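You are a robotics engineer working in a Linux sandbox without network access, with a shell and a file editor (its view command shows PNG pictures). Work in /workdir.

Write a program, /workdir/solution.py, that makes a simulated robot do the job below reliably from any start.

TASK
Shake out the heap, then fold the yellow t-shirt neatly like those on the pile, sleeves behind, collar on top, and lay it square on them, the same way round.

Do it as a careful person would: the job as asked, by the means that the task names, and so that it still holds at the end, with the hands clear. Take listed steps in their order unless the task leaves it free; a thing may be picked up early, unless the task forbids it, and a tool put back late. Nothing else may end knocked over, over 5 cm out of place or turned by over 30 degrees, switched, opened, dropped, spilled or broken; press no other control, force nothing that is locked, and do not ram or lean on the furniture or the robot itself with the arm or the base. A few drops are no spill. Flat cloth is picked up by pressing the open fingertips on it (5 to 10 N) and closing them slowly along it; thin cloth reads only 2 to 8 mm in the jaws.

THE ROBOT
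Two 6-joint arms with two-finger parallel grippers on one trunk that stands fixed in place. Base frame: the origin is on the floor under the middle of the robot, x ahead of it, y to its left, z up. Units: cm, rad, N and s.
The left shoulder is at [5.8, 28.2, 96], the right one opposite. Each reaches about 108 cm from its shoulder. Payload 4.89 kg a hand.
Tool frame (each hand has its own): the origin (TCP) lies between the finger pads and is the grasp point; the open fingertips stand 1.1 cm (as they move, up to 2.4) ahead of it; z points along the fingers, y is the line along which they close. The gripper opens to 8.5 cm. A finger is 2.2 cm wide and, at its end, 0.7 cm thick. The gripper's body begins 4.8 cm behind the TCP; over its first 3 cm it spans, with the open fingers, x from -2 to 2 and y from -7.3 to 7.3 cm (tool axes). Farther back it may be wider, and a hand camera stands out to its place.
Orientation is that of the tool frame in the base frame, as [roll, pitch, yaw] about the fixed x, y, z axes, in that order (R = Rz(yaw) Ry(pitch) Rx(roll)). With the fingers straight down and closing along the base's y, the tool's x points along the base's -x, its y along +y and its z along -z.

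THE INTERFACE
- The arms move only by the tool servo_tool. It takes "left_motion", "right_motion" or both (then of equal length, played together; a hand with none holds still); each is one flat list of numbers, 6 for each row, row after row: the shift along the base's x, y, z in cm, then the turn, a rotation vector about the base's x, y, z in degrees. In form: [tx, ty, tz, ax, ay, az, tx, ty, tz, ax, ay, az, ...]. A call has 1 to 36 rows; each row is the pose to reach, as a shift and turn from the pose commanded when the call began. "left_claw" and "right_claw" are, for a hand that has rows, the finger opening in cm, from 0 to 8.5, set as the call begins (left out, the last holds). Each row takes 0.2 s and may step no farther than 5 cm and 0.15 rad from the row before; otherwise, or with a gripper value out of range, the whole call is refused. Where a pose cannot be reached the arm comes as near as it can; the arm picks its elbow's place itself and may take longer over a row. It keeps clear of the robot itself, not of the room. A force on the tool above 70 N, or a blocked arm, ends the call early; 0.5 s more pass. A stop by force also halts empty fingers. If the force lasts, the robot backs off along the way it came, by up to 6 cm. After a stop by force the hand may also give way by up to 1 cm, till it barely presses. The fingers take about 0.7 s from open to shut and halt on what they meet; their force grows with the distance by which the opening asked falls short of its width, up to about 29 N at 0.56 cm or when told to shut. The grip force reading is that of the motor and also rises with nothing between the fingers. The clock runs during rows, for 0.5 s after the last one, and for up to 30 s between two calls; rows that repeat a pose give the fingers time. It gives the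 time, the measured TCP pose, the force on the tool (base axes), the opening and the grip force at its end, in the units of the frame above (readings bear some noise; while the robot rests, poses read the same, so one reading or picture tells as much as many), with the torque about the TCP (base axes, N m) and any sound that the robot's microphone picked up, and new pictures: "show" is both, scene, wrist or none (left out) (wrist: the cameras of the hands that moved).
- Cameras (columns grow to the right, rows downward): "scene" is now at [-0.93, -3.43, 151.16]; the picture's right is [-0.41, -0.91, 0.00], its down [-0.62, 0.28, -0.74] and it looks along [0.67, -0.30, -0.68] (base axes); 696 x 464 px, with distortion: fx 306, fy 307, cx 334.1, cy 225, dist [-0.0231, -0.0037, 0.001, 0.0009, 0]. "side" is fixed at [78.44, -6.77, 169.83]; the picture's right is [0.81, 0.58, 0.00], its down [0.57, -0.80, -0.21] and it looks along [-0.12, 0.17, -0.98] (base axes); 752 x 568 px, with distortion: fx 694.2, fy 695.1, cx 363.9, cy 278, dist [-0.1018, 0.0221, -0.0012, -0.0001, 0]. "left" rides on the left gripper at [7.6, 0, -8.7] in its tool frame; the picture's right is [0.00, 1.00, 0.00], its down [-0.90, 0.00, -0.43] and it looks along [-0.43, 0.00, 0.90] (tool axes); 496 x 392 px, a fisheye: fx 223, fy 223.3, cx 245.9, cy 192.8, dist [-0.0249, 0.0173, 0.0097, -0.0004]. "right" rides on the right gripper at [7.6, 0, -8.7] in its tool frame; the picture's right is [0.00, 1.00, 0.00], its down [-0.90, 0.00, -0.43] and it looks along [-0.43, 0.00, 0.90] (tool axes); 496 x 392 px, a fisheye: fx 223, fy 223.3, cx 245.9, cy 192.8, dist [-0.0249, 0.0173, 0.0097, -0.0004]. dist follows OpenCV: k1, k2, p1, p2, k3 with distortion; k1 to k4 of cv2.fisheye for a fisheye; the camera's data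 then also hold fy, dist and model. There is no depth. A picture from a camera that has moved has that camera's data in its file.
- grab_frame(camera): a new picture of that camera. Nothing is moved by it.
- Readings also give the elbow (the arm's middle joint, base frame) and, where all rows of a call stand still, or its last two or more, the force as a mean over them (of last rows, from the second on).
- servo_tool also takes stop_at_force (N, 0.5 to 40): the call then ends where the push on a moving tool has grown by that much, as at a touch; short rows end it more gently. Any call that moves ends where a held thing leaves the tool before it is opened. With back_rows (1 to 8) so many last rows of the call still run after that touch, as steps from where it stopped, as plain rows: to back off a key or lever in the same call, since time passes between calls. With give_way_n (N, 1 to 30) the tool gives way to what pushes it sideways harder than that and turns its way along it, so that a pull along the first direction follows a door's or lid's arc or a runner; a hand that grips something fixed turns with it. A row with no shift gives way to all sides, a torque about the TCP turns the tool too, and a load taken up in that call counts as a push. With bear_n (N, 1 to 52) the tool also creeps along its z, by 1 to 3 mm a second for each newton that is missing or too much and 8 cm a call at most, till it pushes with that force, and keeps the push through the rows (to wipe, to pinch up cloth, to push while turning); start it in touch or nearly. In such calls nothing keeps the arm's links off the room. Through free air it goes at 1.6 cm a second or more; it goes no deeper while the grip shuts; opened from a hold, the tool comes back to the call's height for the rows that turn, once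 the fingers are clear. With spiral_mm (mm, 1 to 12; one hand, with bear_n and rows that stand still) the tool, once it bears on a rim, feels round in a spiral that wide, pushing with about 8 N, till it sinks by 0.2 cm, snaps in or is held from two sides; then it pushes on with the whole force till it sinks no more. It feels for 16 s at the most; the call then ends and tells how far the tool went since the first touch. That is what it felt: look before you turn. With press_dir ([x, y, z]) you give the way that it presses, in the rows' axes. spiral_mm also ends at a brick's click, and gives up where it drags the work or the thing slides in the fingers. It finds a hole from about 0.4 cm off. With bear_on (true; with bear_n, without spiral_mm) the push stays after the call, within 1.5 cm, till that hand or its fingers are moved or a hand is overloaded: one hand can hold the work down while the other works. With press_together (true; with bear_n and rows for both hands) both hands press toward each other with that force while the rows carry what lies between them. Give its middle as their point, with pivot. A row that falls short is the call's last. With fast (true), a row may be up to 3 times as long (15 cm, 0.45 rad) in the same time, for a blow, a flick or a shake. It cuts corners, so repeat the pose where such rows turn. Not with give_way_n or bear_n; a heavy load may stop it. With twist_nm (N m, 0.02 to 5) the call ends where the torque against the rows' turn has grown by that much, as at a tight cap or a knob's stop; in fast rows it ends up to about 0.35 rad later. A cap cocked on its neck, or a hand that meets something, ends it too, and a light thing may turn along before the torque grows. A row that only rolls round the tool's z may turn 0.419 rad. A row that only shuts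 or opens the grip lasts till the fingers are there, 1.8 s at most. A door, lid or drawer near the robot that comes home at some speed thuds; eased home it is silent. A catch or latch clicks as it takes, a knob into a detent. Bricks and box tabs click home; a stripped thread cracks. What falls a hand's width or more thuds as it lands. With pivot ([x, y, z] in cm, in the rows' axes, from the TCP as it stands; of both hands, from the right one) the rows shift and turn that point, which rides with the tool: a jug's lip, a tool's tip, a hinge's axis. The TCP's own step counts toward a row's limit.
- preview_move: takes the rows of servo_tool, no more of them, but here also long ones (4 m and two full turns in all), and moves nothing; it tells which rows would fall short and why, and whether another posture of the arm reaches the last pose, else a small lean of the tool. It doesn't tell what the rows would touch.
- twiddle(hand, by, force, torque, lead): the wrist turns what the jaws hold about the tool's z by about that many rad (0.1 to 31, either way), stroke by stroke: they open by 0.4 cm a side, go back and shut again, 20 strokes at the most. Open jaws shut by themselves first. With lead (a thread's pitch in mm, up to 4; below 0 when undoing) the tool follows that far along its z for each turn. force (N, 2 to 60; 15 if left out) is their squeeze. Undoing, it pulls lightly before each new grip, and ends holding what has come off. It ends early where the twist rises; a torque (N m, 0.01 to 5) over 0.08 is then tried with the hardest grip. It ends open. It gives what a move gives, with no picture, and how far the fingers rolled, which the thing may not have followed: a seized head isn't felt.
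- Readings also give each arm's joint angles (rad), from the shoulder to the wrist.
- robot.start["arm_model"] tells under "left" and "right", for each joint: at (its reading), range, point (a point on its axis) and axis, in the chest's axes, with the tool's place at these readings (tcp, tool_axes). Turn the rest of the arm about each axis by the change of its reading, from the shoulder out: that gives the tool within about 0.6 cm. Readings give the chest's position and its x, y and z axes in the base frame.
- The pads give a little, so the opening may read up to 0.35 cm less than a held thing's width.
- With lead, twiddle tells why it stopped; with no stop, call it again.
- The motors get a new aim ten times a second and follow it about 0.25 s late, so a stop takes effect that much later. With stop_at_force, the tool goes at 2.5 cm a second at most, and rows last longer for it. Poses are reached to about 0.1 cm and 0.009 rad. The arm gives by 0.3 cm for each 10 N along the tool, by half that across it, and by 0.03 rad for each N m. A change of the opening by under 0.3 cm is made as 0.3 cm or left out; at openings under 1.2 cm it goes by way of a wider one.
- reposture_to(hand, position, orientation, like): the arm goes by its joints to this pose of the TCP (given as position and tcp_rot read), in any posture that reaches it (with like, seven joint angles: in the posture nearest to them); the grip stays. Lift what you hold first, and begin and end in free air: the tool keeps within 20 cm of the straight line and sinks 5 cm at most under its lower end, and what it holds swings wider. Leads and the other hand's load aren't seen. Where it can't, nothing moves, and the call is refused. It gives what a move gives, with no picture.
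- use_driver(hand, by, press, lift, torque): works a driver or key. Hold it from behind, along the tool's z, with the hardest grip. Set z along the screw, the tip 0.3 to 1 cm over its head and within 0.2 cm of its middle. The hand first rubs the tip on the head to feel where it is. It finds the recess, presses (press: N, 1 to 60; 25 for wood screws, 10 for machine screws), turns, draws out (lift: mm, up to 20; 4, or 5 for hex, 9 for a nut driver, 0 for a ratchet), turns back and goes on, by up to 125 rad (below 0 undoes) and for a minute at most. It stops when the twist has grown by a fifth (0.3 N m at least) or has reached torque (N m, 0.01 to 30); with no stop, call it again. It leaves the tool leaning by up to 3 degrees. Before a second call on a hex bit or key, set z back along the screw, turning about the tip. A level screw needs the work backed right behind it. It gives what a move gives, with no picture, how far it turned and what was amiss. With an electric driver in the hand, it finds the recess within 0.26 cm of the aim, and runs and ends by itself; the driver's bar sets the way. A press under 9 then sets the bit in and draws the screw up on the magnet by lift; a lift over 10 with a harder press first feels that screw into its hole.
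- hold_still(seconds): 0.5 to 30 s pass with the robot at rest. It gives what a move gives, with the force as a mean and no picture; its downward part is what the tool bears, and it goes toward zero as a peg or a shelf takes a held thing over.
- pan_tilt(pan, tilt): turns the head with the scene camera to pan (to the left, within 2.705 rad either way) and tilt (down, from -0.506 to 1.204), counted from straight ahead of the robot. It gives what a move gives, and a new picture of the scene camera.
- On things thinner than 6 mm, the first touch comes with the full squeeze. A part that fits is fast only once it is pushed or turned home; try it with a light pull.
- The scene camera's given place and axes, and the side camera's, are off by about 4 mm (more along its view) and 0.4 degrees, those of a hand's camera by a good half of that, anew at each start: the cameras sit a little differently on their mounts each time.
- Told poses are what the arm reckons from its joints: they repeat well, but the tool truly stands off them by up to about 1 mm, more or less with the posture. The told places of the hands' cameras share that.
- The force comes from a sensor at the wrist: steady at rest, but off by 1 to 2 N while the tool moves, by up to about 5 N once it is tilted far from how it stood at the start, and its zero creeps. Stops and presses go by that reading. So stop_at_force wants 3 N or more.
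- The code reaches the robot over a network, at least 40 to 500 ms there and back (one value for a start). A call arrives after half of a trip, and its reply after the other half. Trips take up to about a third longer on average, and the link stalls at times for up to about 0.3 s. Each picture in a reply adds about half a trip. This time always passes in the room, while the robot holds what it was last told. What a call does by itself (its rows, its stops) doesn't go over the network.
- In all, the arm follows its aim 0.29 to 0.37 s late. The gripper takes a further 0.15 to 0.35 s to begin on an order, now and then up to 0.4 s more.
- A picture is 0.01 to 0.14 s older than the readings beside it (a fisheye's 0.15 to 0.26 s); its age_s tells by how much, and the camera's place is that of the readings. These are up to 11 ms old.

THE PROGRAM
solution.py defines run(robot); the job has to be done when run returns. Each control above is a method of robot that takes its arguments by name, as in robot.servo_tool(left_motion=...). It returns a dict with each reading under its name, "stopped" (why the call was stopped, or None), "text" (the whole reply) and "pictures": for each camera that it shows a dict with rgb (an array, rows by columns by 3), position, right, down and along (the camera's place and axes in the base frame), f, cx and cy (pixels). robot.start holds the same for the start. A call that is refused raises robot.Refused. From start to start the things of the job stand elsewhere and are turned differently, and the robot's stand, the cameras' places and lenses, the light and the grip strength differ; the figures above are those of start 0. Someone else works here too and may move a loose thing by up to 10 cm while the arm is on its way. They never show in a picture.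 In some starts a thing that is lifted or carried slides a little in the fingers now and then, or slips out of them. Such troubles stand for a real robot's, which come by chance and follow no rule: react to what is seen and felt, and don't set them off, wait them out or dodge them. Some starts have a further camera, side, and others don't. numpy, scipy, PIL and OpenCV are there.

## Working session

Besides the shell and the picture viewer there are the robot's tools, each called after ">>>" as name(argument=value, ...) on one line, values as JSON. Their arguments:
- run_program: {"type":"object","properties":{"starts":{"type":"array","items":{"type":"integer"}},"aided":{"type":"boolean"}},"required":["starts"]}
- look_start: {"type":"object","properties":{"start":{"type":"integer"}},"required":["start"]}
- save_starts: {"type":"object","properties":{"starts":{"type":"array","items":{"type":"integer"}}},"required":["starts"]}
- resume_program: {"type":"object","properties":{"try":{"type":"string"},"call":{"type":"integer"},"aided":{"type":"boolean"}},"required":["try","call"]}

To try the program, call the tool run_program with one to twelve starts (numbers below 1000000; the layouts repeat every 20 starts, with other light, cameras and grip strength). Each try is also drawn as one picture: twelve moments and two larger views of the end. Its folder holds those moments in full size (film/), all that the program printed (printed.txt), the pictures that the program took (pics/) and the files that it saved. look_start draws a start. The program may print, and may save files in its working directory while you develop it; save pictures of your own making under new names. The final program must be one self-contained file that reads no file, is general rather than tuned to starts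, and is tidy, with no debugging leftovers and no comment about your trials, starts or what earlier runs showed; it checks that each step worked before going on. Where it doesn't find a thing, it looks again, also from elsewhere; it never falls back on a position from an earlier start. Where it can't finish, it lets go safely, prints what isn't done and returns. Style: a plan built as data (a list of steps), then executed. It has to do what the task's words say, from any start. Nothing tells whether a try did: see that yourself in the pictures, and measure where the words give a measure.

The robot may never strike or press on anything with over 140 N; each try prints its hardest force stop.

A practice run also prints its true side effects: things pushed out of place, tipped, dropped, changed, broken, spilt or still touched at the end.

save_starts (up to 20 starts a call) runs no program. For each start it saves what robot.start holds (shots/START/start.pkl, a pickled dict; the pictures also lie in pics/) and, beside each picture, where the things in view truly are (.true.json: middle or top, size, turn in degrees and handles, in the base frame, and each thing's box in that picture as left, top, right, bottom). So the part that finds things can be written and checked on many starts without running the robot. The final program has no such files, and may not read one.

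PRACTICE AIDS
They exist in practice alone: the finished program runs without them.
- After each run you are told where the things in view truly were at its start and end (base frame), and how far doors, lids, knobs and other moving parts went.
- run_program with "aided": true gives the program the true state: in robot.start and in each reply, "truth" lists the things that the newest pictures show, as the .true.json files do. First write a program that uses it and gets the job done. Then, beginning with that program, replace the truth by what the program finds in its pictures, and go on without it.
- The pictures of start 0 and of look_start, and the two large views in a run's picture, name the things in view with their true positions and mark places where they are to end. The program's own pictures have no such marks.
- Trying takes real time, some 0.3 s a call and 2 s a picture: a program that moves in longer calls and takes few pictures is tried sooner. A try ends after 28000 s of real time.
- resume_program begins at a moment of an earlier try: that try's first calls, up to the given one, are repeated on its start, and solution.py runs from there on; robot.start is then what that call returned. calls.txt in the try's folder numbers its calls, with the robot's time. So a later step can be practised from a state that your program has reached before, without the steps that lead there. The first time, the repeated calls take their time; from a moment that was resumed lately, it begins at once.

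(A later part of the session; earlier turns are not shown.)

```bash
cd /workdir; ls; ls src runs runs/007_start111 runs/007_start111/pics; cat runs/007_start111/log.txt | tail -60; cat solution.py
```

```text
__pycache__
cam.py
dev.py
devx.py
fake.py
layouts.json
mont.py
pics
plc.py
runs
shots
solution.py
src
start0
tab.py
tmp
runs:
002_start0
003_start1
003_start4
003_start7
004_start24
004_start27
004_start32
004_start47
004_start51
004_start52
004_start60
004_start62
004_start65
004_start81
004_start83
004_start89
005_start100
005_start101
005_start102
005_start104
005_start106
005_start111
005_start123
005_start127
005_start132
005_start136
005_start137
005_start139
006_start111
007_start111

runs/007_start111:
calls.txt
core.py
film
film.png
log.txt
pics
printed.txt
solution.py
top_0.pkl
top_0.png
top_1.pkl
top_1.png
top_2.pkl
top_2.png
top_5.pkl
top_5.png

runs/007_start111/pics:
058_left.json
058_left.png
058_right.json
058_right.png
059_scene.json
059_scene.png
060_left.json
060_left.png
060_right.json
060_right.png
067_left.json
067_left.png
067_right.json
067_right.png
067_scene.json
067_scene.png
069_left.json
069_left.png
069_right.json
069_right.png
069_scene.json
069_scene.png
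070_left.json
070_left.png
070_right.json
070_right.png
070_scene.json
070_scene.png
071_left.json
071_left.png
071_right.json
071_right.png
071_scene.json
071_scene.png
072_left.json
072_left.png
072_right.json
072_right.png
072_scene.json
072_scene.png
075_left.json
075_left.png
075_right.json
075_right.png
081_left.json
081_left.png
081_right.json
081_right.png
081_scene.json
081_scene.png
082_left.json
082_left.png
082_right.json
082_right.png
082_scene.json
082_scene.png
083_left.json
083_left.png
083_right.json
083_right.png
083_scene.json
083_scene.png
086_left.json
086_left.png
086_right.json
086_right.png
092_left.json
092_left.png
092_right.json
092_right.png
092_scene.json
092_scene.png
093_left.json
093_left.png
093_right.json
093_right.png
093_scene.json
093_scene.png
094_left.json
094_left.png
094_right.json
094_right.png
094_scene.json
094_scene.png
095_left.json
095_left.png
095_right.json
095_right.png
095_scene.json
095_scene.png
096_left.json
096_left.png
096_right.json
096_right.png
096_scene.json
096_scene.png
099_left.json
099_left.png
099_right.json
099_right.png

src:
a_head.py
b_arm.py
c_cam.py
d_fit.py
f_act.py
      own [[88.4, -24.3, 74.2], [65.0, -17.1, 74.4], [80.1, 14.6, 74.5], [99.1, 8.5, 74.1]] neck [81.2, 25.1, 74.2] open 0.77 top 77.0
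#15 servo 18 {'left_claw': 8.5, 'right_claw': 8.5, 'show': 'wrist'} w348 t158.5  |l [78.6, 3.4, 114.0] (0, 10) F[-0.5, -0.1, 0.6] w8.52 |r [57.8, -46.5, 108.0] (-4, 0) F[-0.1, 1.1, 0.2] w8.52
      own [[88.4, -24.3, 74.2], [65.0, -17.1, 74.4], [80.1, 14.6, 74.5], [99.1, 8.5, 74.1]] neck [81.2, 25.1, 74.2] open 0.77 top 77.0
fit2 [ 71.36859694 -20.45818983] 76.88281303356717 0.31997013 edge [np.float64(10.9), np.float64(11.2), np.float64(11.4), np.float64(11.4), np.float64(11.5), np.float64(11.5), np.float64(11.5), np.float64(11.6), np.float64(11.6)]
  pair (0, 1) -6.0 -103 {'left': [82.0, -20.0, 77.0, -58.0, 20.0], 'right': [90.0, 18.0, 77.0, 17.0, 50.0]}
  pair (1, 0) 0.8 77 {'left': [92.0, 19.0, 77.0, -103.0, 0.0], 'right': [82.0, -21.0, 77.0, 77.0, 0.0]}
#16 servo 16 {'left_claw': 3.0, 'right_claw': 3.0} w355 t163.6  |l [91.5, 18.8, 84.9] (-103, 0) F[0.1, -0.1, 0.8] w3.0 |r [82.4, -20.6, 84.9] (76, 0) F[0.2, 0.7, 0.1] w3.03
      own [[88.4, -24.3, 74.2], [65.0, -17.1, 74.4], [80.1, 14.6, 74.5], [99.1, 8.5, 74.1]] neck [81.2, 25.1, 74.2] open 0.77 top 77.0
#17 servo 3 {'left_claw': 3.0, 'right_claw': 3.0} w360 t165.0  |l [91.6, 18.8, 76.8] (-103, 0) F[-0.3, -0.5, 1.1] w3.0 |r [82.4, -20.6, 76.8] (76, 0) F[0.3, 0.5, -0.3] w3.03
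      own [[88.4, -24.3, 74.2], [65.0, -17.1, 74.4], [80.1, 14.6, 74.5], [99.1, 8.5, 74.1]] neck [81.2, 25.1, 74.2] open 0.77 top 77.1
#18 servo 2 {'bear_n': 7.45} w371 t166.1  |l [91.6, 18.8, 76.7] (-103, 0) F[-1.4, 0.1, 5.7] w3.03 |r [82.4, -20.6, 76.6] (76, 0) F[-0.3, 0.1, 5.0] w3.03
      own [[88.4, -24.3, 74.2], [65.0, -17.1, 74.4], [80.1, 14.6, 74.5], [99.1, 8.5, 74.1]] neck [81.2, 25.1, 74.2] open 0.77 top 77.1
#19 servo 5 {'left_claw': 0.0, 'right_claw': 0.0, 'bear_n': 7.45} w399 t168.5  |l [90.4, 19.0, 76.8] (-103, 0) F[1.4, -0.4, 7.4] w0.39 |r [81.2, -20.3, 76.6] (76, 0) F[2.0, 0.7, 6.8] w0.36
      own [[85.8, -24.2, 74.5], [65.1, -17.1, 74.4], [80.1, 14.6, 74.5], [99.0, 9.1, 74.1]] neck [81.5, 25.1, 74.2] open 0.74 top 77.1
  margin  5.4
#20 servo 11 {'show': 'both'} w434 t171.4  |l [76.0, 22.7, 91.8] (-103, 0) F[0.2, -0.7, -0.2] w0.39 |r [66.6, -17.1, 91.9] (76, 0) F[0.2, 0.7, 0.1] w0.36
      own [[67.5, -20.1, 84.5], [65.0, -17.1, 74.4], [79.5, 14.5, 75.3], [81.7, 15.3, 77.1]] neck [76.5, 26.5, 79.1] open 0.26 top 90.6
  margin  7.0
#21 servo 7 {'show': 'both'} w468 t173.7  |l [81.9, 21.3, 81.3] (-103, 0) F[0.3, -0.3, 0.4] w0.39 |r [72.6, -18.6, 81.4] (76, 0) F[0.2, 0.4, 0.7] w0.36
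      own [[71.5, -21.0, 74.2], [65.0, -17.1, 74.4], [80.4, 14.6, 74.4], [84.6, 15.0, 74.1]] neck [79.4, 25.8, 74.5] open 0.38 top 80.0
  margin  3.5
#22 servo 6 {'show': 'both'} w493 t175.8  |l [90.3, 19.4, 77.8] (-103, 0) F[-0.6, -0.4, 0.4] w0.39 |r [81.0, -20.5, 77.8] (76, 0) F[-0.3, 0.6, -0.2] w0.36
      own [[76.5, -22.3, 74.1], [65.0, -17.1, 74.4], [80.5, 14.6, 74.4], [85.5, 15.7, 74.1]] neck [81.3, 25.3, 74.2] open 0.57 top 76.5
#23 servo 1 {'left_claw': 3.0, 'right_claw': 3.0} w508 t177.5  |l [90.3, 19.4, 77.8] (-103, 0) F[0.2, 0.0, 0.6] w3.0 |r [81.0, -20.5, 77.8] (76, 0) F[-0.1, 0.7, -0.3] w3.03
      own [[76.5, -22.3, 74.1], [65.0, -17.1, 74.4], [80.5, 14.6, 74.4], [85.4, 15.7, 74.1]] neck [81.2, 25.3, 74.2] open 0.58 top 76.5
#24 servo 2 {} w517 t178.6  |l [90.3, 19.4, 84.8] (-103, 0) F[-0.1, -0.2, -0.4] w3.0 |r [81.0, -20.5, 84.7] (76, 0) F[0.1, 0.8, -0.4] w3.03
      own [[76.5, -22.3, 74.1], [65.0, -17.1, 74.4], [80.5, 14.6, 74.4], [85.4, 15.7, 74.1]] neck [81.2, 25.3, 74.2] open 0.58 top 76.5
#25 servo 18 {'left_claw': 8.5, 'right_claw': 8.5, 'show': 'wrist'} w527 t182.9  |l [78.5, 3.4, 114.0] (0, 9) F[0.1, 0.1, 0.3] w8.49 |r [57.8, -46.6, 108.0] (-5, 0) F[-0.4, 1.1, -0.2] w8.52
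      own [[76.5, -22.3, 74.1], [65.0, -17.1, 74.4], [80.5, 14.6, 74.4], [85.4, 15.7, 74.1]] neck [81.2, 25.3, 74.2] open 0.58 top 76.5
edges [[np.float64(-11.0), np.float64(-11.1), np.float64(-11.4), np.float64(-11.3), np.float64(-11.4), np.float64(-11.4), np.float64(-11.5), np.float64(-11.8), np.float64(-12.0)], [np.float64(11.0), np.float64(10.7), np.float64(10.5), np.float64(10.4), np.float64(10.3), np.float64(10.3), np.float64(10.4), np.float64(10.6), np.float64(10.9)]] -1.37587457785356 47.97798844796209
mid 166.88281303356717 {'left': [66.0, 4.0, 77.0, -13.0, 5.0], 'right': [86.0, -0.0, 77.0, -13.0, 0.0]} 1.7851622290268239
#26 servo 14 {'left_claw': 3.5, 'right_claw': 3.5} w535 t186.8  |l [66.5, 4.3, 85.3] (-13, 4) F[-0.2, 0.0, 1.0] w3.51 |r [85.6, -0.1, 85.2] (-13, 2) F[-0.2, 0.9, -0.3] w3.48
      own [[76.5, -22.3, 74.1], [65.0, -17.1, 74.4], [80.5, 14.6, 74.4], [85.4, 15.7, 74.1]] neck [81.2, 25.3, 74.2] open 0.58 top 76.5
#27 servo 3 {'left_claw': 3.5, 'right_claw': 3.5} w543 t188.2  |l [66.4, 4.3, 77.2] (-13, 5) F[0.2, -0.2, 1.2] w3.51 |r [85.6, -0.2, 77.2] (-13, 0) F[0.0, 0.6, 1.0] w3.48
      own [[76.5, -22.3, 74.1], [65.0, -17.0, 74.4], [80.5, 14.6, 74.4], [85.4, 15.7, 74.1]] neck [81.2, 25.3, 74.2] open 0.58 top 76.5
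#28 servo 2 {'bear_n': 7.35} w556 t189.3  |l [66.4, 4.3, 76.9] (-12, 5) F[0.0, -0.6, 2.1] w3.51 |r [85.6, -0.2, 76.8] (-13, 0) F[0.3, 0.5, 2.1] w3.48
      own [[76.5, -22.2, 74.1], [64.9, -17.0, 74.4], [80.5, 14.5, 74.4], [85.4, 15.7, 74.1]] neck [81.2, 25.3, 74.2] open 0.58 top 76.5
#29 servo 5 {'left_claw': 0.0, 'right_claw': 0.0, 'bear_n': 7.35} w653 t195.8  |l [66.4, 4.4, 76.9] (-12, 5) F[-1.1, 0.2, 7.3] w0.48 |r [85.6, -0.1, 76.8] (-13, 0) F[0.8, 0.7, 6.8] w0.39
      own [[77.7, -21.1, 74.1], [65.0, -16.2, 74.4], [80.3, 13.7, 74.3], [85.5, 15.1, 74.1]] neck [80.9, 24.0, 74.2] open 0.56 top 76.8
  margin  1.5
#30 servo 5 {'show': 'both'} w695 t197.6  |l [66.6, 4.3, 88.4] (-12, 9) F[0.3, -0.6, 0.0] w0.21 |r [85.5, -0.2, 88.3] (-12, 4) F[-0.4, 0.7, -0.5] w0.39
      own [[79.9, -15.6, 74.2], [66.8, -12.1, 74.2], [77.3, 7.0, 74.5], [84.8, 10.0, 74.1]] neck [79.8, 19.1, 74.2] open 0.44 top 87.3
  margin  1.1
#31 servo 8 {'show': 'both'} w750 t200.1  |l [66.5, 4.2, 107.8] (-13, 35) F[0.1, 0.0, 1.2] w0.21 |r [85.6, -0.2, 107.9] (-13, 20) F[0.7, 0.4, -1.0] w0.39
      own [[87.9, -0.4, 83.6], [68.9, -1.7, 83.3], [68.1, 1.6, 87.5], [82.9, -1.9, 87.5]] neck [77.5, 6.8, 83.9] open 0.15 top 107.3
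  margin  1.0
#32 servo 16 {'show': 'both'} w809 t204.1  |l [62.5, 11.9, 107.8] (-89, 0) F[0.0, -0.6, 0.0] w0.21 |r [62.8, -7.6, 107.8] (-89, 0) F[0.1, 0.7, -0.1] w0.36
      own [[62.3, -7.8, 83.3], [57.8, 11.7, 82.3], [60.8, 11.9, 87.8], [60.1, -4.2, 87.4]] neck [64.7, 1.9, 83.0] open 0.15 top 106.6
  margin  1.8
#33 servo 9 {'show': 'both'} w849 t206.8  |l [49.4, 11.7, 94.8] (-89, 0) F[0.2, -0.2, 0.2] w0.21 |r [49.7, -7.8, 94.8] (-89, 0) F[0.5, 0.6, 0.3] w0.36
      own [[57.8, -8.0, 75.1], [55.5, 11.5, 79.1], [56.2, 13.3, 80.6], [54.1, -4.1, 79.4]] neck [61.4, 1.7, 75.0] open 0.23 top 93.6
  margin  1.8
#34 servo 8 {'show': 'both'} w892 t209.2  |l [35.5, 11.5, 83.6] (-88, 0) F[0.1, -0.1, 0.5] w0.21 |r [35.8, -8.0, 83.6] (-89, 0) F[1.1, 0.6, -0.2] w0.36
      own [[55.9, -9.5, 78.4], [54.0, 11.3, 79.1], [50.8, 13.3, 79.8], [50.3, -4.3, 79.4]] neck [57.8, 2.0, 79.0] open 0.34 top 82.8
#35 servo 1 {'left_claw': 3.5, 'right_claw': 3.5} w911 t210.8  |l [35.5, 11.5, 83.6] (-88, 0) F[-0.1, -0.4, 0.6] w3.51 |r [35.8, -8.0, 83.6] (-89, 0) F[0.5, 0.6, 0.1] w3.48
      own [[55.9, -9.5, 78.4], [54.0, 11.3, 79.1], [50.9, 13.4, 79.8], [50.3, -4.3, 79.4]] neck [57.8, 2.0, 79.0] open 0.35 top 82.1
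#36 servo 2 {} w921 t211.9  |l [35.4, 11.5, 92.6] (-88, 0) F[0.2, -0.6, 0.4] w3.51 |r [35.9, -8.0, 92.7] (-89, 0) F[-0.4, 0.6, -0.1] w3.48
      own [[55.9, -9.5, 78.4], [54.0, 11.3, 79.1], [50.9, 13.4, 79.8], [50.3, -4.3, 79.4]] neck [57.8, 2.0, 79.0] open 0.35 top 82.1
#37 servo 15 {'left_claw': 8.5, 'right_claw': 8.5, 'show': 'wrist'} w930 t215.7  |l [48.3, 1.9, 108.0] (0, 0) F[0.0, 0.1, 0.0] w8.49 |r [57.8, -46.6, 108.0] (-4, 0) F[0.0, 0.7, 0.1] w8.52
      own [[55.9, -9.5, 78.4], [54.0, 11.3, 79.1], [50.9, 13.4, 79.8], [50.3, -4.3, 79.4]] neck [57.8, 2.0, 79.0] open 0.35 top 82.1
exec(open('/workdir/devx.py').read())
def run(robot):
    spy=Spy(robot); k=start_no(); b=Body(spy); b.room=true_room(k); H=Hands(b); c=np.array([67.,40]); pl=b.room.pile
    try:
        b.call('pan_tilt',pan=0.1,tilt=0.7)
        g,m=look2(b,spy,c,0,118); fr,_,mis=fit_shirt(g,m,True); log('frame',fr.origin,fr.yaw)
        F=10.75; T=2.8
        s=-1 if fr.out([10,20])[1]>fr.out([-10,20])[1] else 1
        P=fr.out([[s*F,2.4],[s*F,42.8]]); poses,ang,o=pair_poses(H,P,fr.yaw+90,None,0.4)
        b.transit(H.above(poses,8),claw=3.0); ridge_pinch(H,poses)
        n=s*fr.axes[0]; c0=P.mean(0); span=length(P[0]-P[1]); grip={h:wrap(p[3]-ang+45,180)-45 for h,p in poses.items()}
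        grip={h:p[3]-ang for h,p in poses.items()}
        K=lambda c,a,z,sp=None,st=0.7: H.hold_poses(grip,c,a,sp or span,z+T,st)
        a1=78.0; n1=heading(bearing(n)+a1-ang); e=np.array([67.,4.])
        run_keys(H,[K(c0-2*n,ang,10),K(c0-6*n,ang-10,28),K((c0+e-25*n1)/2,(ang+a1)/2,42),K(e-16*n1,a1,42)],'lift',step=4,show='both')
        log('taut',span,H.pull_taut(46)); span=length(b.pose('left')[:2]-b.pose('right')[:2])-0.8
        run_keys(H,[K(e-29*n1,a1,35)],step=3,rest=2,show='both')
        run_keys(H,[K(e-24*n1,a1,22),K(e-14*n1,a1,9)],step=3,show='both')
        run_keys(H,[K(e-10*n1,a1,4.5),K(e-5*n1,a1,3.2)],step=2,show='both')
        run_keys(H,[K(e,a1,1.0)],step=2,show='both')
        H.let_go(HANDS,3.0,7)
        yaw=fr.yaw+a1-ang; f2=Frame(e-n1*(F-1.3)-heading(yaw)*22.6,yaw); c=f2.out([0,24])
        g,m=look2(b,spy,c,1,114,fr=f2)
        ed=np.vstack([spaced(np.array([(s*8,0),(-s*17.6,0),(-s*17.6,24)]),1.5,False),spaced(PATTERN[5:]*[-s,1],1.0,False),spaced(PATTERN[6:]*[s,1],1.0,False)])
        f2,mis=fit_edges(g,g.depth(m).astype(np.float32),ed,[[*f2.origin,f2.yaw]],1.0); L=f2.into(g.points[m])
        log('fit2',f2.origin,f2.yaw,abs(mis).mean(),'edge',[round((s*L[abs(L[:,1]-v)<.5][:,0]).max(),1) for v in range(2,44,5)])
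        P=f2.out([[-s*F,2.4],[-s*F,42.8]]); poses,ang,o=pair_poses(H,P,f2.yaw+90); n=-s*f2.axes[0]
        b.transit(H.above(poses,8),claw=3.0); ridge_pinch(H,poses,3.0,-1.3*n)
        e=P.mean(0); span=length(P[0]-P[1])+0.5; grip={h:p[3]-ang for h,p in poses.items()}
        run_keys(H,[K(e-5*n,ang,6),K(e-16*n,ang,15.5)],step=2.5,rest=2,show='both')
        run_keys(H,[K(e-13*n,ang,9),K(e-10*n,ang,4.5)],step=2,show='both')
        run_keys(H,[K(e-5*n,ang,3.2),K(e-1.3*n,ang,1.0)],step=2,show='both')
        H.let_go(HANDS,3.0,7)
        g,m=look2(b,spy,c,2,114,fr=f2); L=f2.into(g.points[m]); mid=(L[:,1].min()+L[:,1].max())/2-0.3
        log('edges',[[round(f(L[abs(L[:,1]-v)<.5][:,0]),1) for v in range(2,44,5)] for f in (min,max)],L[:,1].min(),L[:,1].max())
        Q=L[abs(L[:,1]-mid)<1.5][:,0]; P=f2.out([[Q.min()+1.1,mid],[Q.max()-1.1,mid]]); 
        poses=H.pinch_poses(dict(zip(HANDS,P)),{h:f2.yaw for h in HANDS},1.5,74.3); ang=bearing(P[0]-P[1])%360; ang=ang if ang<270 else ang-360
        log('mid',ang,{h:p.round(0).tolist() for h,p in poses.items()},b.margin({h:p[None] for h,p in poses.items()}))
        b.transit(H.above(poses,8),claw=3.5); ridge_pinch(H,poses,3.5)
        c0=P.mean(0); span=length(P[0]-P[1]); grip={h:p[3]-ang for h,p in poses.items()}
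        pw=heading(pl['yaw']); pc=pl['board']-0.5*pw; a=pl['yaw']+90; e=pc-10.7*pw
        run_keys(H,[K(c0,ang,12)],step=2.5,show='both')
        run_keys(H,[K(c0,ang,31)],step=2.5,show='both')
        run_keys(H,[K((c0+e+27*pw)/2,(ang+a)/2,31),K(e+27*pw,a,31)],step=2.5,rest=3,show='both')
        run_keys(H,[K(e+24*pw,a,26.5),K(e+14*pw,a,18)],step=2.5,show='both')
        run_keys(H,[K(e+5*pw,a,10),K(e,a,6.8)],step=2.5,show='both')
        H.let_go(HANDS,3.5)
        b.room.pile['top']=80.5
        look2(b,spy,pc,5,108,80.0)
    except Exception as e:
        log(traceback.format_exc()); print('ERR',e); b.call('grab_frame',camera='scene')
```

```bash
cd /workdir; cat src/a_head.py src/b_arm.py src/c_cam.py
```

```text
"""Shakes out a t-shirt, folds it and lays it on the pile of folded ones.

Lengths are in cm and angles in degrees, in the base frame. A hand's pose is
[x, y, z, yaw, lean]: the fingers point down and lean by `lean` toward the
heading `yaw`; they close across that heading.
"""
import itertools

import cv2
import numpy as np
from scipy import ndimage, optimize
from scipy.spatial.transform import Rotation

HANDS = ("left", "right")


class Setback(Exception):
    """A step did not work; another look may find a way on."""


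def heading(degrees):
    angle = np.radians(degrees)
    return np.stack([np.cos(angle), np.sin(angle)], -1)


def bearing(vector):
    vector = np.asarray(vector)
    return np.degrees(np.arctan2(vector[..., 1], vector[..., 0]))


def wrap(degrees, period=360.0):
    return (degrees + period / 2) % period - period / 2


def length(vector):
    return np.linalg.norm(vector, axis=-1)


def unit(vector):
    return vector / (length(vector)[..., None] + 1e-9)


def across(vector):
    """The vector turned a quarter to the left."""
    return np.stack([-vector[..., 1], vector[..., 0]], -1)


# ---------------------------------------------------------------- the arms

UPPER_ARM, FOREARM, WRIST_LINK, HAND_LENGTH = 42.5, 39.2, 10.0, 24.2
SHOULDER_OFFSET, WRIST_OFFSET = 13.8, 13.3
LEANS = np.arange(0.0, 86.0, 2.5)


def tool_axes(poses):
    yaw, lean = np.radians(poses[..., 3]), np.radians(poses[..., 4])
    cy, sy, cl, sl = np.cos(yaw), np.sin(yaw), np.cos(lean), np.sin(lean)
    return (np.stack([-cy * cl, -sy * cl, -sl], -1), np.stack([-sy, cy, 0 * cy], -1),
            np.stack([cy * sl, sy * sl, -cl], -1))


def tip_depth(lean, opening=0.0):
    """How far the fingertips stand below the tool's origin."""
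    ahead = 2.4 - 1.3 * (opening / 8.5) ** 2
    return ahead * np.cos(np.radians(lean)) + 1.1 * np.sin(np.radians(lean))


class Arm:
    """Where an arm's links are for a pose of its hand, with the elbow up."""

    def __init__(self, start, hand):
        self.side = 1.0 if hand == "left" else -1.0
        self.base = np.add(start["arm_model"][hand]["point"][0], start["chest position"])

    def azimuth(self, point):
        return bearing(np.asarray(point)[..., :2] - self.base[:2])

    def wrist(self, poses):
        """The wrist's two joints, the arm's plane, and the reach that is left."""
        x, _, z = tool_axes(poses)
        outer = poses[..., :3] - HAND_LENGTH * z
        radius = np.maximum(length((outer - self.base)[..., :2]), WRIST_OFFSET + 1)
        turn = self.azimuth(outer) + self.side * np.degrees(np.arcsin(WRIST_OFFSET / radius))
        normal = np.concatenate([across(heading(turn)), 0 * turn[..., None]], -1)
        link = np.cross(z, normal)
        bend = length(link)
        link = unit(link)
        inner = outer - WRIST_LINK * link
        span = length(inner + self.side * WRIST_OFFSET * normal - self.base)
        spare = np.minimum.reduce([
            UPPER_ARM + FOREARM - 0.8 - span, span - 24, radius - 31, 40 * (bend - 0.5),
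            150 * ((x * -link).sum(-1) + 0.96)])
        return outer, inner, normal, spare

    def least_lean(self, poses, spare=1.0):
        """The poses, leaning as much more as it takes to reach them."""
        poses = np.array(poses, float)
        trials = np.repeat(poses[..., None, :], len(LEANS), -2)
        trials[..., 4] = np.maximum(LEANS, poses[..., 4:5])
        best = np.argmax(np.minimum(self.wrist(trials)[3], spare), -1)
        poses[..., 4] = np.maximum(LEANS[best], poses[..., 4])
        return poses

    def balls(self, poses):
        """Spheres that cover the arm: their centres and radii. The hand's come last."""
        x, y, z = tool_axes(poses)
        outer, inner, normal, _ = self.wrist(poses)
        inward = -self.side * normal
        hinge = inner - WRIST_OFFSET * inward
        span = np.minimum(length(hinge - self.base), UPPER_ARM + FOREARM)[..., None]
        way = unit(hinge - self.base)
        along = (span ** 2 + UPPER_ARM ** 2 - FOREARM ** 2) / (2 * span)
        rise = np.sqrt(np.maximum(UPPER_ARM ** 2 - along ** 2, 0))
        elbow = self.base + along * way + rise * np.cross(way, normal)
        shoulder, knee = self.base + SHOULDER_OFFSET * inward, elbow + SHOULDER_OFFSET * inward
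        tcp = poses[..., :3]
        parts = [(shoulder + (knee - shoulder) * k / 7, 7.4 if k in (0, 7) else 5.8) for k in range(8)]
        parts += [(self.base + 0 * tcp, 8.0), (knee + 2 * inward, 6.2), (elbow + 6 * inward, 6.2)]
        parts += [(elbow + (hinge - elbow) * k / 7, 6.2 if k == 0 else 4.6) for k in range(8)]
        parts += [(hinge - 2 * inward, 4.5), ((hinge + inner) / 2, 4.3),
                  (inner + 0.2 * (inner - outer), 4.6), ((inner + outer) / 2, 4.3)]
        parts += [(tcp - back * z, 4.6) for back in (26, 20, 15)] + [(tcp - 10 * z, 3.9)]
        parts += [(tcp - 15 * z - 4 * x, 2.6), (tcp - 9.8 * z + 8.1 * x, 2.2)]
        parts += [(tcp - 6.5 * z + side * 4.2 * y, 2.4) for side in (1, -1)]
        parts += [(tcp - 1.0 * z + side * 2.0 * y, 1.3) for side in (1, -1)]
        return np.stack([p for p, _ in parts], -2), np.array([r for _, r in parts])


class Room:
    """The table, the wall behind it, the pile and whatever else lies about."""

    def __init__(self, height, front, back, right, left):
        self.height, self.front, self.back, self.right, self.left = height, front, back, right, left
        self.pile = None
        self.clutter = np.zeros((0, 2))

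    def off_pile(self, points):
        way = heading(self.pile["yaw"])
        offset = points[..., :2] - self.pile["board"]
        out = np.abs(np.stack([offset @ way, offset @ across(way)], -1)) - self.pile["board_size"] / 2
        return length(np.maximum(out, 0)) + np.minimum(out.max(-1), 0)

    def inside(self, points):
        x, y = points[..., 0], points[..., 1]
        return np.minimum.reduce([x - self.front, self.back - x, y - self.right, self.left - y])

    def free(self, points):
        """How far points on the table are from its edges and from the things on it."""
        room = np.minimum(self.inside(points), self.off_pile(points))
        for thing in self.clutter:
            room = np.minimum(room, length(points - thing) - 3.0)
        return room

    def clearance(self, centres, radii):
        above = centres[..., 2] - self.pile["top"]
        beside = self.off_pile(centres)
        pile = np.where(beside > 0, np.hypot(beside, np.maximum(above, 0)), above)
        gaps = np.minimum.reduce([centres[..., 2] - self.height, self.back - 1 - centres[..., 0], pile])
        return (gaps - radii).min(-1)


class Body:
    """Both arms: builds paths, checks them and plays them on the robot."""

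    def __init__(self, robot):
        self.robot, self.state = robot, robot.start
        self.arms = {hand: Arm(robot.start, hand) for hand in HANDS}
        self.room = None

    def call(self, name, **arguments):
        reply = getattr(self.robot, name)(**arguments)
        if "left_position" in reply:
            self.state = reply
        return reply

    def turn(self, hand):
        return Rotation.from_euler("xyz", self.state[hand + "_tcp_rot"])

    def pose(self, hand):
        _, y, z = self.turn(hand).as_matrix().T
        place = self.state[hand + "_position"]
        yaw = bearing([y[1], -y[0]])
        lean = np.degrees(np.arctan2(z[:2] @ heading(yaw), -z[2]))
        azimuth = self.arms[hand].azimuth(place)
        return np.array([*place, azimuth + wrap(yaw - azimuth), lean])

    def poses(self, hands=HANDS):
        return {hand: self.pose(hand) for hand in hands}

    def width(self, hand):
        return self.state[hand + "_width"]

    def options(self, hand, point, yaw, stiff, count):
        """Poses at a point that are in reach and clear of the room, with their costs, the best first.

        `stiff` is how many degrees of lean one degree off the yaw is worth."""
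        arm = self.arms[hand]
        yaws, leans = yaw + np.arange(-120.0, 121.0, 7.5), LEANS[::2]
        trials = np.zeros((len(yaws), len(leans), 5))
        trials[..., :3], trials[..., 3], trials[..., 4] = point, yaws[:, None], leans
        trials = trials.reshape(-1, 5)
        reach = arm.wrist(trials)[3] - 1e3 * (abs(trials[:, 3] - arm.azimuth(point)) > 165)
        cost = stiff * abs(trials[:, 3] - yaw) + 0.6 * trials[:, 4]
        cost += 25 * np.maximum(1.0 - reach, 0) + 1e3 * (reach < 0)
        order = np.argsort(cost)[:count]
        trials, cost = trials[order], cost[order]
        if self.room is not None:
            gaps = self.room.clearance(*arm.balls(trials))
            cost += (gaps < 0) * (500 - 50 * gaps)
        order = np.argsort(cost)
        return trials[order], cost[order]

    def stance(self, hand, point, yaw, stiff=1.0):
        return self.options(hand, point, yaw, stiff, 30)[0][0]

    def stances(self, points, yaws, stiff=1.0):
        """The best poses for one or both hands that keep the arms off each other."""
        poses = {hand: self.stance(hand, point, yaws[hand], stiff) for hand, point in points.items()}
        if len(poses) == 1 or self.apart(poses["left"], poses["right"]) > 0.5:
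            return poses
        (lefts, left_cost), (rights, right_cost) = (
            self.options(hand, points[hand], yaws[hand], stiff, 45) for hand in HANDS)
        gaps = self.apart(lefts[:, None], rights[None])
        i, j = np.unravel_index(np.argmin(left_cost[:, None] + right_cost + 40 * np.maximum(1 - gaps, 0)), gaps.shape)
        return {"left": lefts[i], "right": rights[j]}

    def apart(self, left, right):
        """The room that poses of the two hands leave between the arms."""
        (a, a_radii), (b, b_radii) = self.arms["left"].balls(left), self.arms["right"].balls(right)
        square = (a * a).sum(-1)[..., None] + (b * b).sum(-1)[..., None, :] - 2 * a @ np.swapaxes(b, -1, -2)
        return (np.sqrt(np.maximum(square, 0)) - a_radii[:, None] - b_radii).min((-2, -1)) - 2.5

    def route(self, keys, begin=None, step=4.7, swing=8.0):
        """Rows through key poses (a list for each hand), at most a step apart."""
        begin = begin or self.poses()
        hands = list(keys)
        knots = np.stack([np.array([begin[hand], *keys[hand]], float) for hand in hands], 1)
        shares = np.linspace(0, 1, 9)[1:, None, None]
        fine = np.concatenate([knots[:1]] + [a + (b - a) * shares for a, b in zip(knots, knots[1:])])
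        for i, hand in enumerate(hands):
            fine[1:-1, i] = self.arms[hand].least_lean(fine[1:-1, i], 0.5)
        change = np.diff(fine, axis=0)
        need = np.maximum(length(change[..., :3]) / step, length(change[..., 3:]) / swing).max(1)
        need = need.reshape(-1, 8) + 1e-6
        need *= (np.ceil(need.sum(1) - 0.02).clip(1) / need.sum(1))[:, None]
        clock = np.concatenate([[0], np.cumsum(need)])
        ticks = np.arange(1, round(clock[-1]) + 1)
        return {hand: np.stack([np.interp(ticks, clock, fine[:, i, k]) for k in range(5)], 1)
                for i, hand in enumerate(hands)}

    def margin(self, rows, begin=None):
        """The least room that is left along the rows: below zero they cannot be played."""
        begin = begin or self.poses()
        gaps = [self.apart(*(rows.get(hand, begin[hand][None]) for hand in HANDS)).min()]
        for hand, poses in rows.items():
            gaps.append(self.arms[hand].wrist(poses)[3].min())
            if self.room is not None:
                gaps.append(self.room.clearance(*self.arms[hand].balls(poses)).min())
        return min(gaps)

    def play(self, rows, **options):
        count = len(next(iter(rows.values())))
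        show = options.pop("show", None)
        for first in range(0, count, 36):
            motions = {}
            for hand, poses in rows.items():
                poses = poses[first:first + 36]
                turns = Rotation.from_matrix(np.stack(tool_axes(poses), -1)) * self.turn(hand).inv()
                shifts = poses[:, :3] - self.state[hand + "_position"]
                motions[hand + "_motion"] = np.hstack([shifts, turns.as_rotvec(degrees=True)]).ravel().tolist()
            if show and first + 36 >= count:
                options["show"] = show
            reply = self.call("servo_tool", **motions, **options)
            if reply["stopped"]:
                break
        return reply

    def go(self, keys, step=4.7, claw=None, rest=0, **options):
        """Moves through key poses; raises a setback where the hands don't arrive."""
        rows = self.route(keys, step=step)
        rows = {hand: np.vstack([poses] + [poses[-1]] * rest) for hand, poses in rows.items()}
        if claw is not None:
            options.update({hand + "_claw": claw for hand in keys})
        reply = self.play(rows, **options)
        if reply["stopped"]:
            raise Setback("a move was stopped: " + reply["stopped"])
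        if any(length(self.pose(hand)[:3] - rows[hand][-1, :3]) > 2.0 for hand in rows):
            raise Setback("a move fell short")
        return reply

    def stay(self, hands, rows=1, claw=None, **options):
        for hand in hands:
            options[hand + "_motion"] = [0.0] * 6 * rows
            if claw is not None:
                options[hand + "_claw"] = claw
        return self.call("servo_tool", **options)

    def parked(self, hand):
        arm = self.arms[hand]
        yaw = 25.0 if hand == "left" else -5.0
        return np.array([*(arm.base[:2] + 52 * heading(yaw)), 108.0, yaw, 0.0])

    def transit_keys(self, goals, begin=None):
        """Ways for empty hands to their goals, clear of the room and of each other."""
        begin = begin or self.poses()
        ceiling = self.room.height + 19 if self.room is not None else 0.0

        def raised(hand, pose):
            return self.arms[hand].least_lean([*pose[:2], max(pose[2], ceiling), *pose[3:]])

        def ways(hand):
            goal = goals.get(hand, begin[hand])
            here, there, aside = raised(hand, begin[hand]), raised(hand, goal), self.parked(hand)
            middles = [[(here + there) / 2] * 2, [here, here], [there, there], [aside, aside], [aside, there]]
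            return [[here, *middle, there, goal] for middle in middles]

        best = None
        choices = sorted(itertools.product(enumerate(ways("left")), enumerate(ways("right"))),
                         key=lambda pair: pair[0][0] + pair[1][0])
        for (i, left), (j, right) in choices:
            keys = {hand: way for hand, way, detour in (("left", left, i), ("right", right, j))
                    if hand in goals or detour > 2}
            moves = [k for k in range(5) if k == 4 or any(
                abs(way[k] - (way[k - 1] if k else begin[hand])).max() > 0.3 for hand, way in keys.items())]
            keys = {hand: [way[k] for k in moves] for hand, way in keys.items()}
            rows = self.route(keys, begin)
            margin = self.margin({hand: poses[min(2, len(poses) - 1):] for hand, poses in rows.items()}, begin)
            if best is None or margin > best[0]:
                best = margin, keys
            if margin >= 0:
                break
        return best

    def transit(self, goals, **options):
        margin, keys = self.transit_keys(goals)
        if margin < -1.0:
            raise Setback("no clear way for the arms")
        return self.go(keys, **options)


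# ---------------------------------------------------------------- the cameras

def project(picture, points):
    """Pixel places of points, and whether the camera sees that way."""
    offset = np.asarray(points, float) - picture["position"]
    x, y, z = (offset @ np.asarray(picture[axis]) for axis in ("right", "down", "along"))
    k = picture.get("dist", np.zeros(5))
    if picture.get("model") == "fisheye":
        radius = np.hypot(x, y) + 1e-9
        angle = np.arctan2(radius, z)
        bent = angle * (1 + sum(k[i] * angle ** (2 * i + 2) for i in range(4)))
        u, v, seen = x / radius * bent, y / radius * bent, angle < 1.1
    else:
        a, b = x / np.maximum(z, 1), y / np.maximum(z, 1)
        r2 = a * a + b * b
        gain = 1 + r2 * (k[0] + r2 * (k[1] + r2 * k[4]))
        u = a * gain + 2 * k[2] * a * b + k[3] * (r2 + 2 * a * a)
        v = b * gain + k[2] * (r2 + 2 * b * b) + 2 * k[3] * a * b
        seen = (z > 1) & (r2 < 2.5)
    pixels = np.stack([u * picture["f"] + picture["cx"], v * picture.get("fy", picture["f"]) + picture["cy"]], -1)
    rows, columns = picture["rgb"].shape[:2]
    return pixels, seen & ((pixels >= 1) & (pixels <= [columns - 2, rows - 2])).all(-1)


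class Grid:
    """A square of a level plane, as seen from above: x runs up the rows and y to the left."""

    def __init__(self, centre, half, scale):
        self.scale, self.size = scale, int(2 * half * scale)
        self.corner = np.asarray(centre[:2], float) + half
        steps = np.arange(self.size) / scale
        self.points = self.corner - np.stack(np.meshgrid(steps, steps, indexing="ij"), -1)

    def cells(self, points):
        return (self.corner - points) * self.scale

    def at(self, image, points, order=1):
        cells = np.moveaxis(self.cells(np.asarray(points, float)), -1, 0)
        return ndimage.map_coordinates(image, cells.reshape(2, -1), order=order, mode="nearest").reshape(cells.shape[1:])

    def view(self, picture, height):
        """The picture laid on the plane at a height, and the cells that it shows."""
        pixels, seen = project(picture, np.dstack([self.points, np.full(self.points.shape[:2], height)]))
        pixels = pixels.astype(np.float32)
        return cv2.remap(picture["rgb"], pixels[..., 0], pixels[..., 1], cv2.INTER_CUBIC), seen

    def fill(self, polygon):
        mask = np.zeros((self.size, self.size), np.uint8)
        cv2.fillPoly(mask, [np.round(self.cells(polygon)[:, ::-1] * 16).astype(np.int32)], 1, shift=4)
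        return mask > 0

    def outline(self, mask):
        contours = cv2.findContours(mask.astype(np.uint8), cv2.RETR_EXTERNAL, cv2.CHAIN_APPROX_NONE)[0]
        return self.corner - max(contours, key=len)[:, 0, ::-1] / self.scale

    def depth(self, mask):
        """Distance from the mask's edge: above zero inside it, below zero outside."""
        inner, outer = (cv2.distanceTransform(m.astype(np.uint8), cv2.DIST_L2, 5) for m in (mask, ~mask))
        return np.where(mask, inner - 0.5, 0.5 - outer) / self.scale
```

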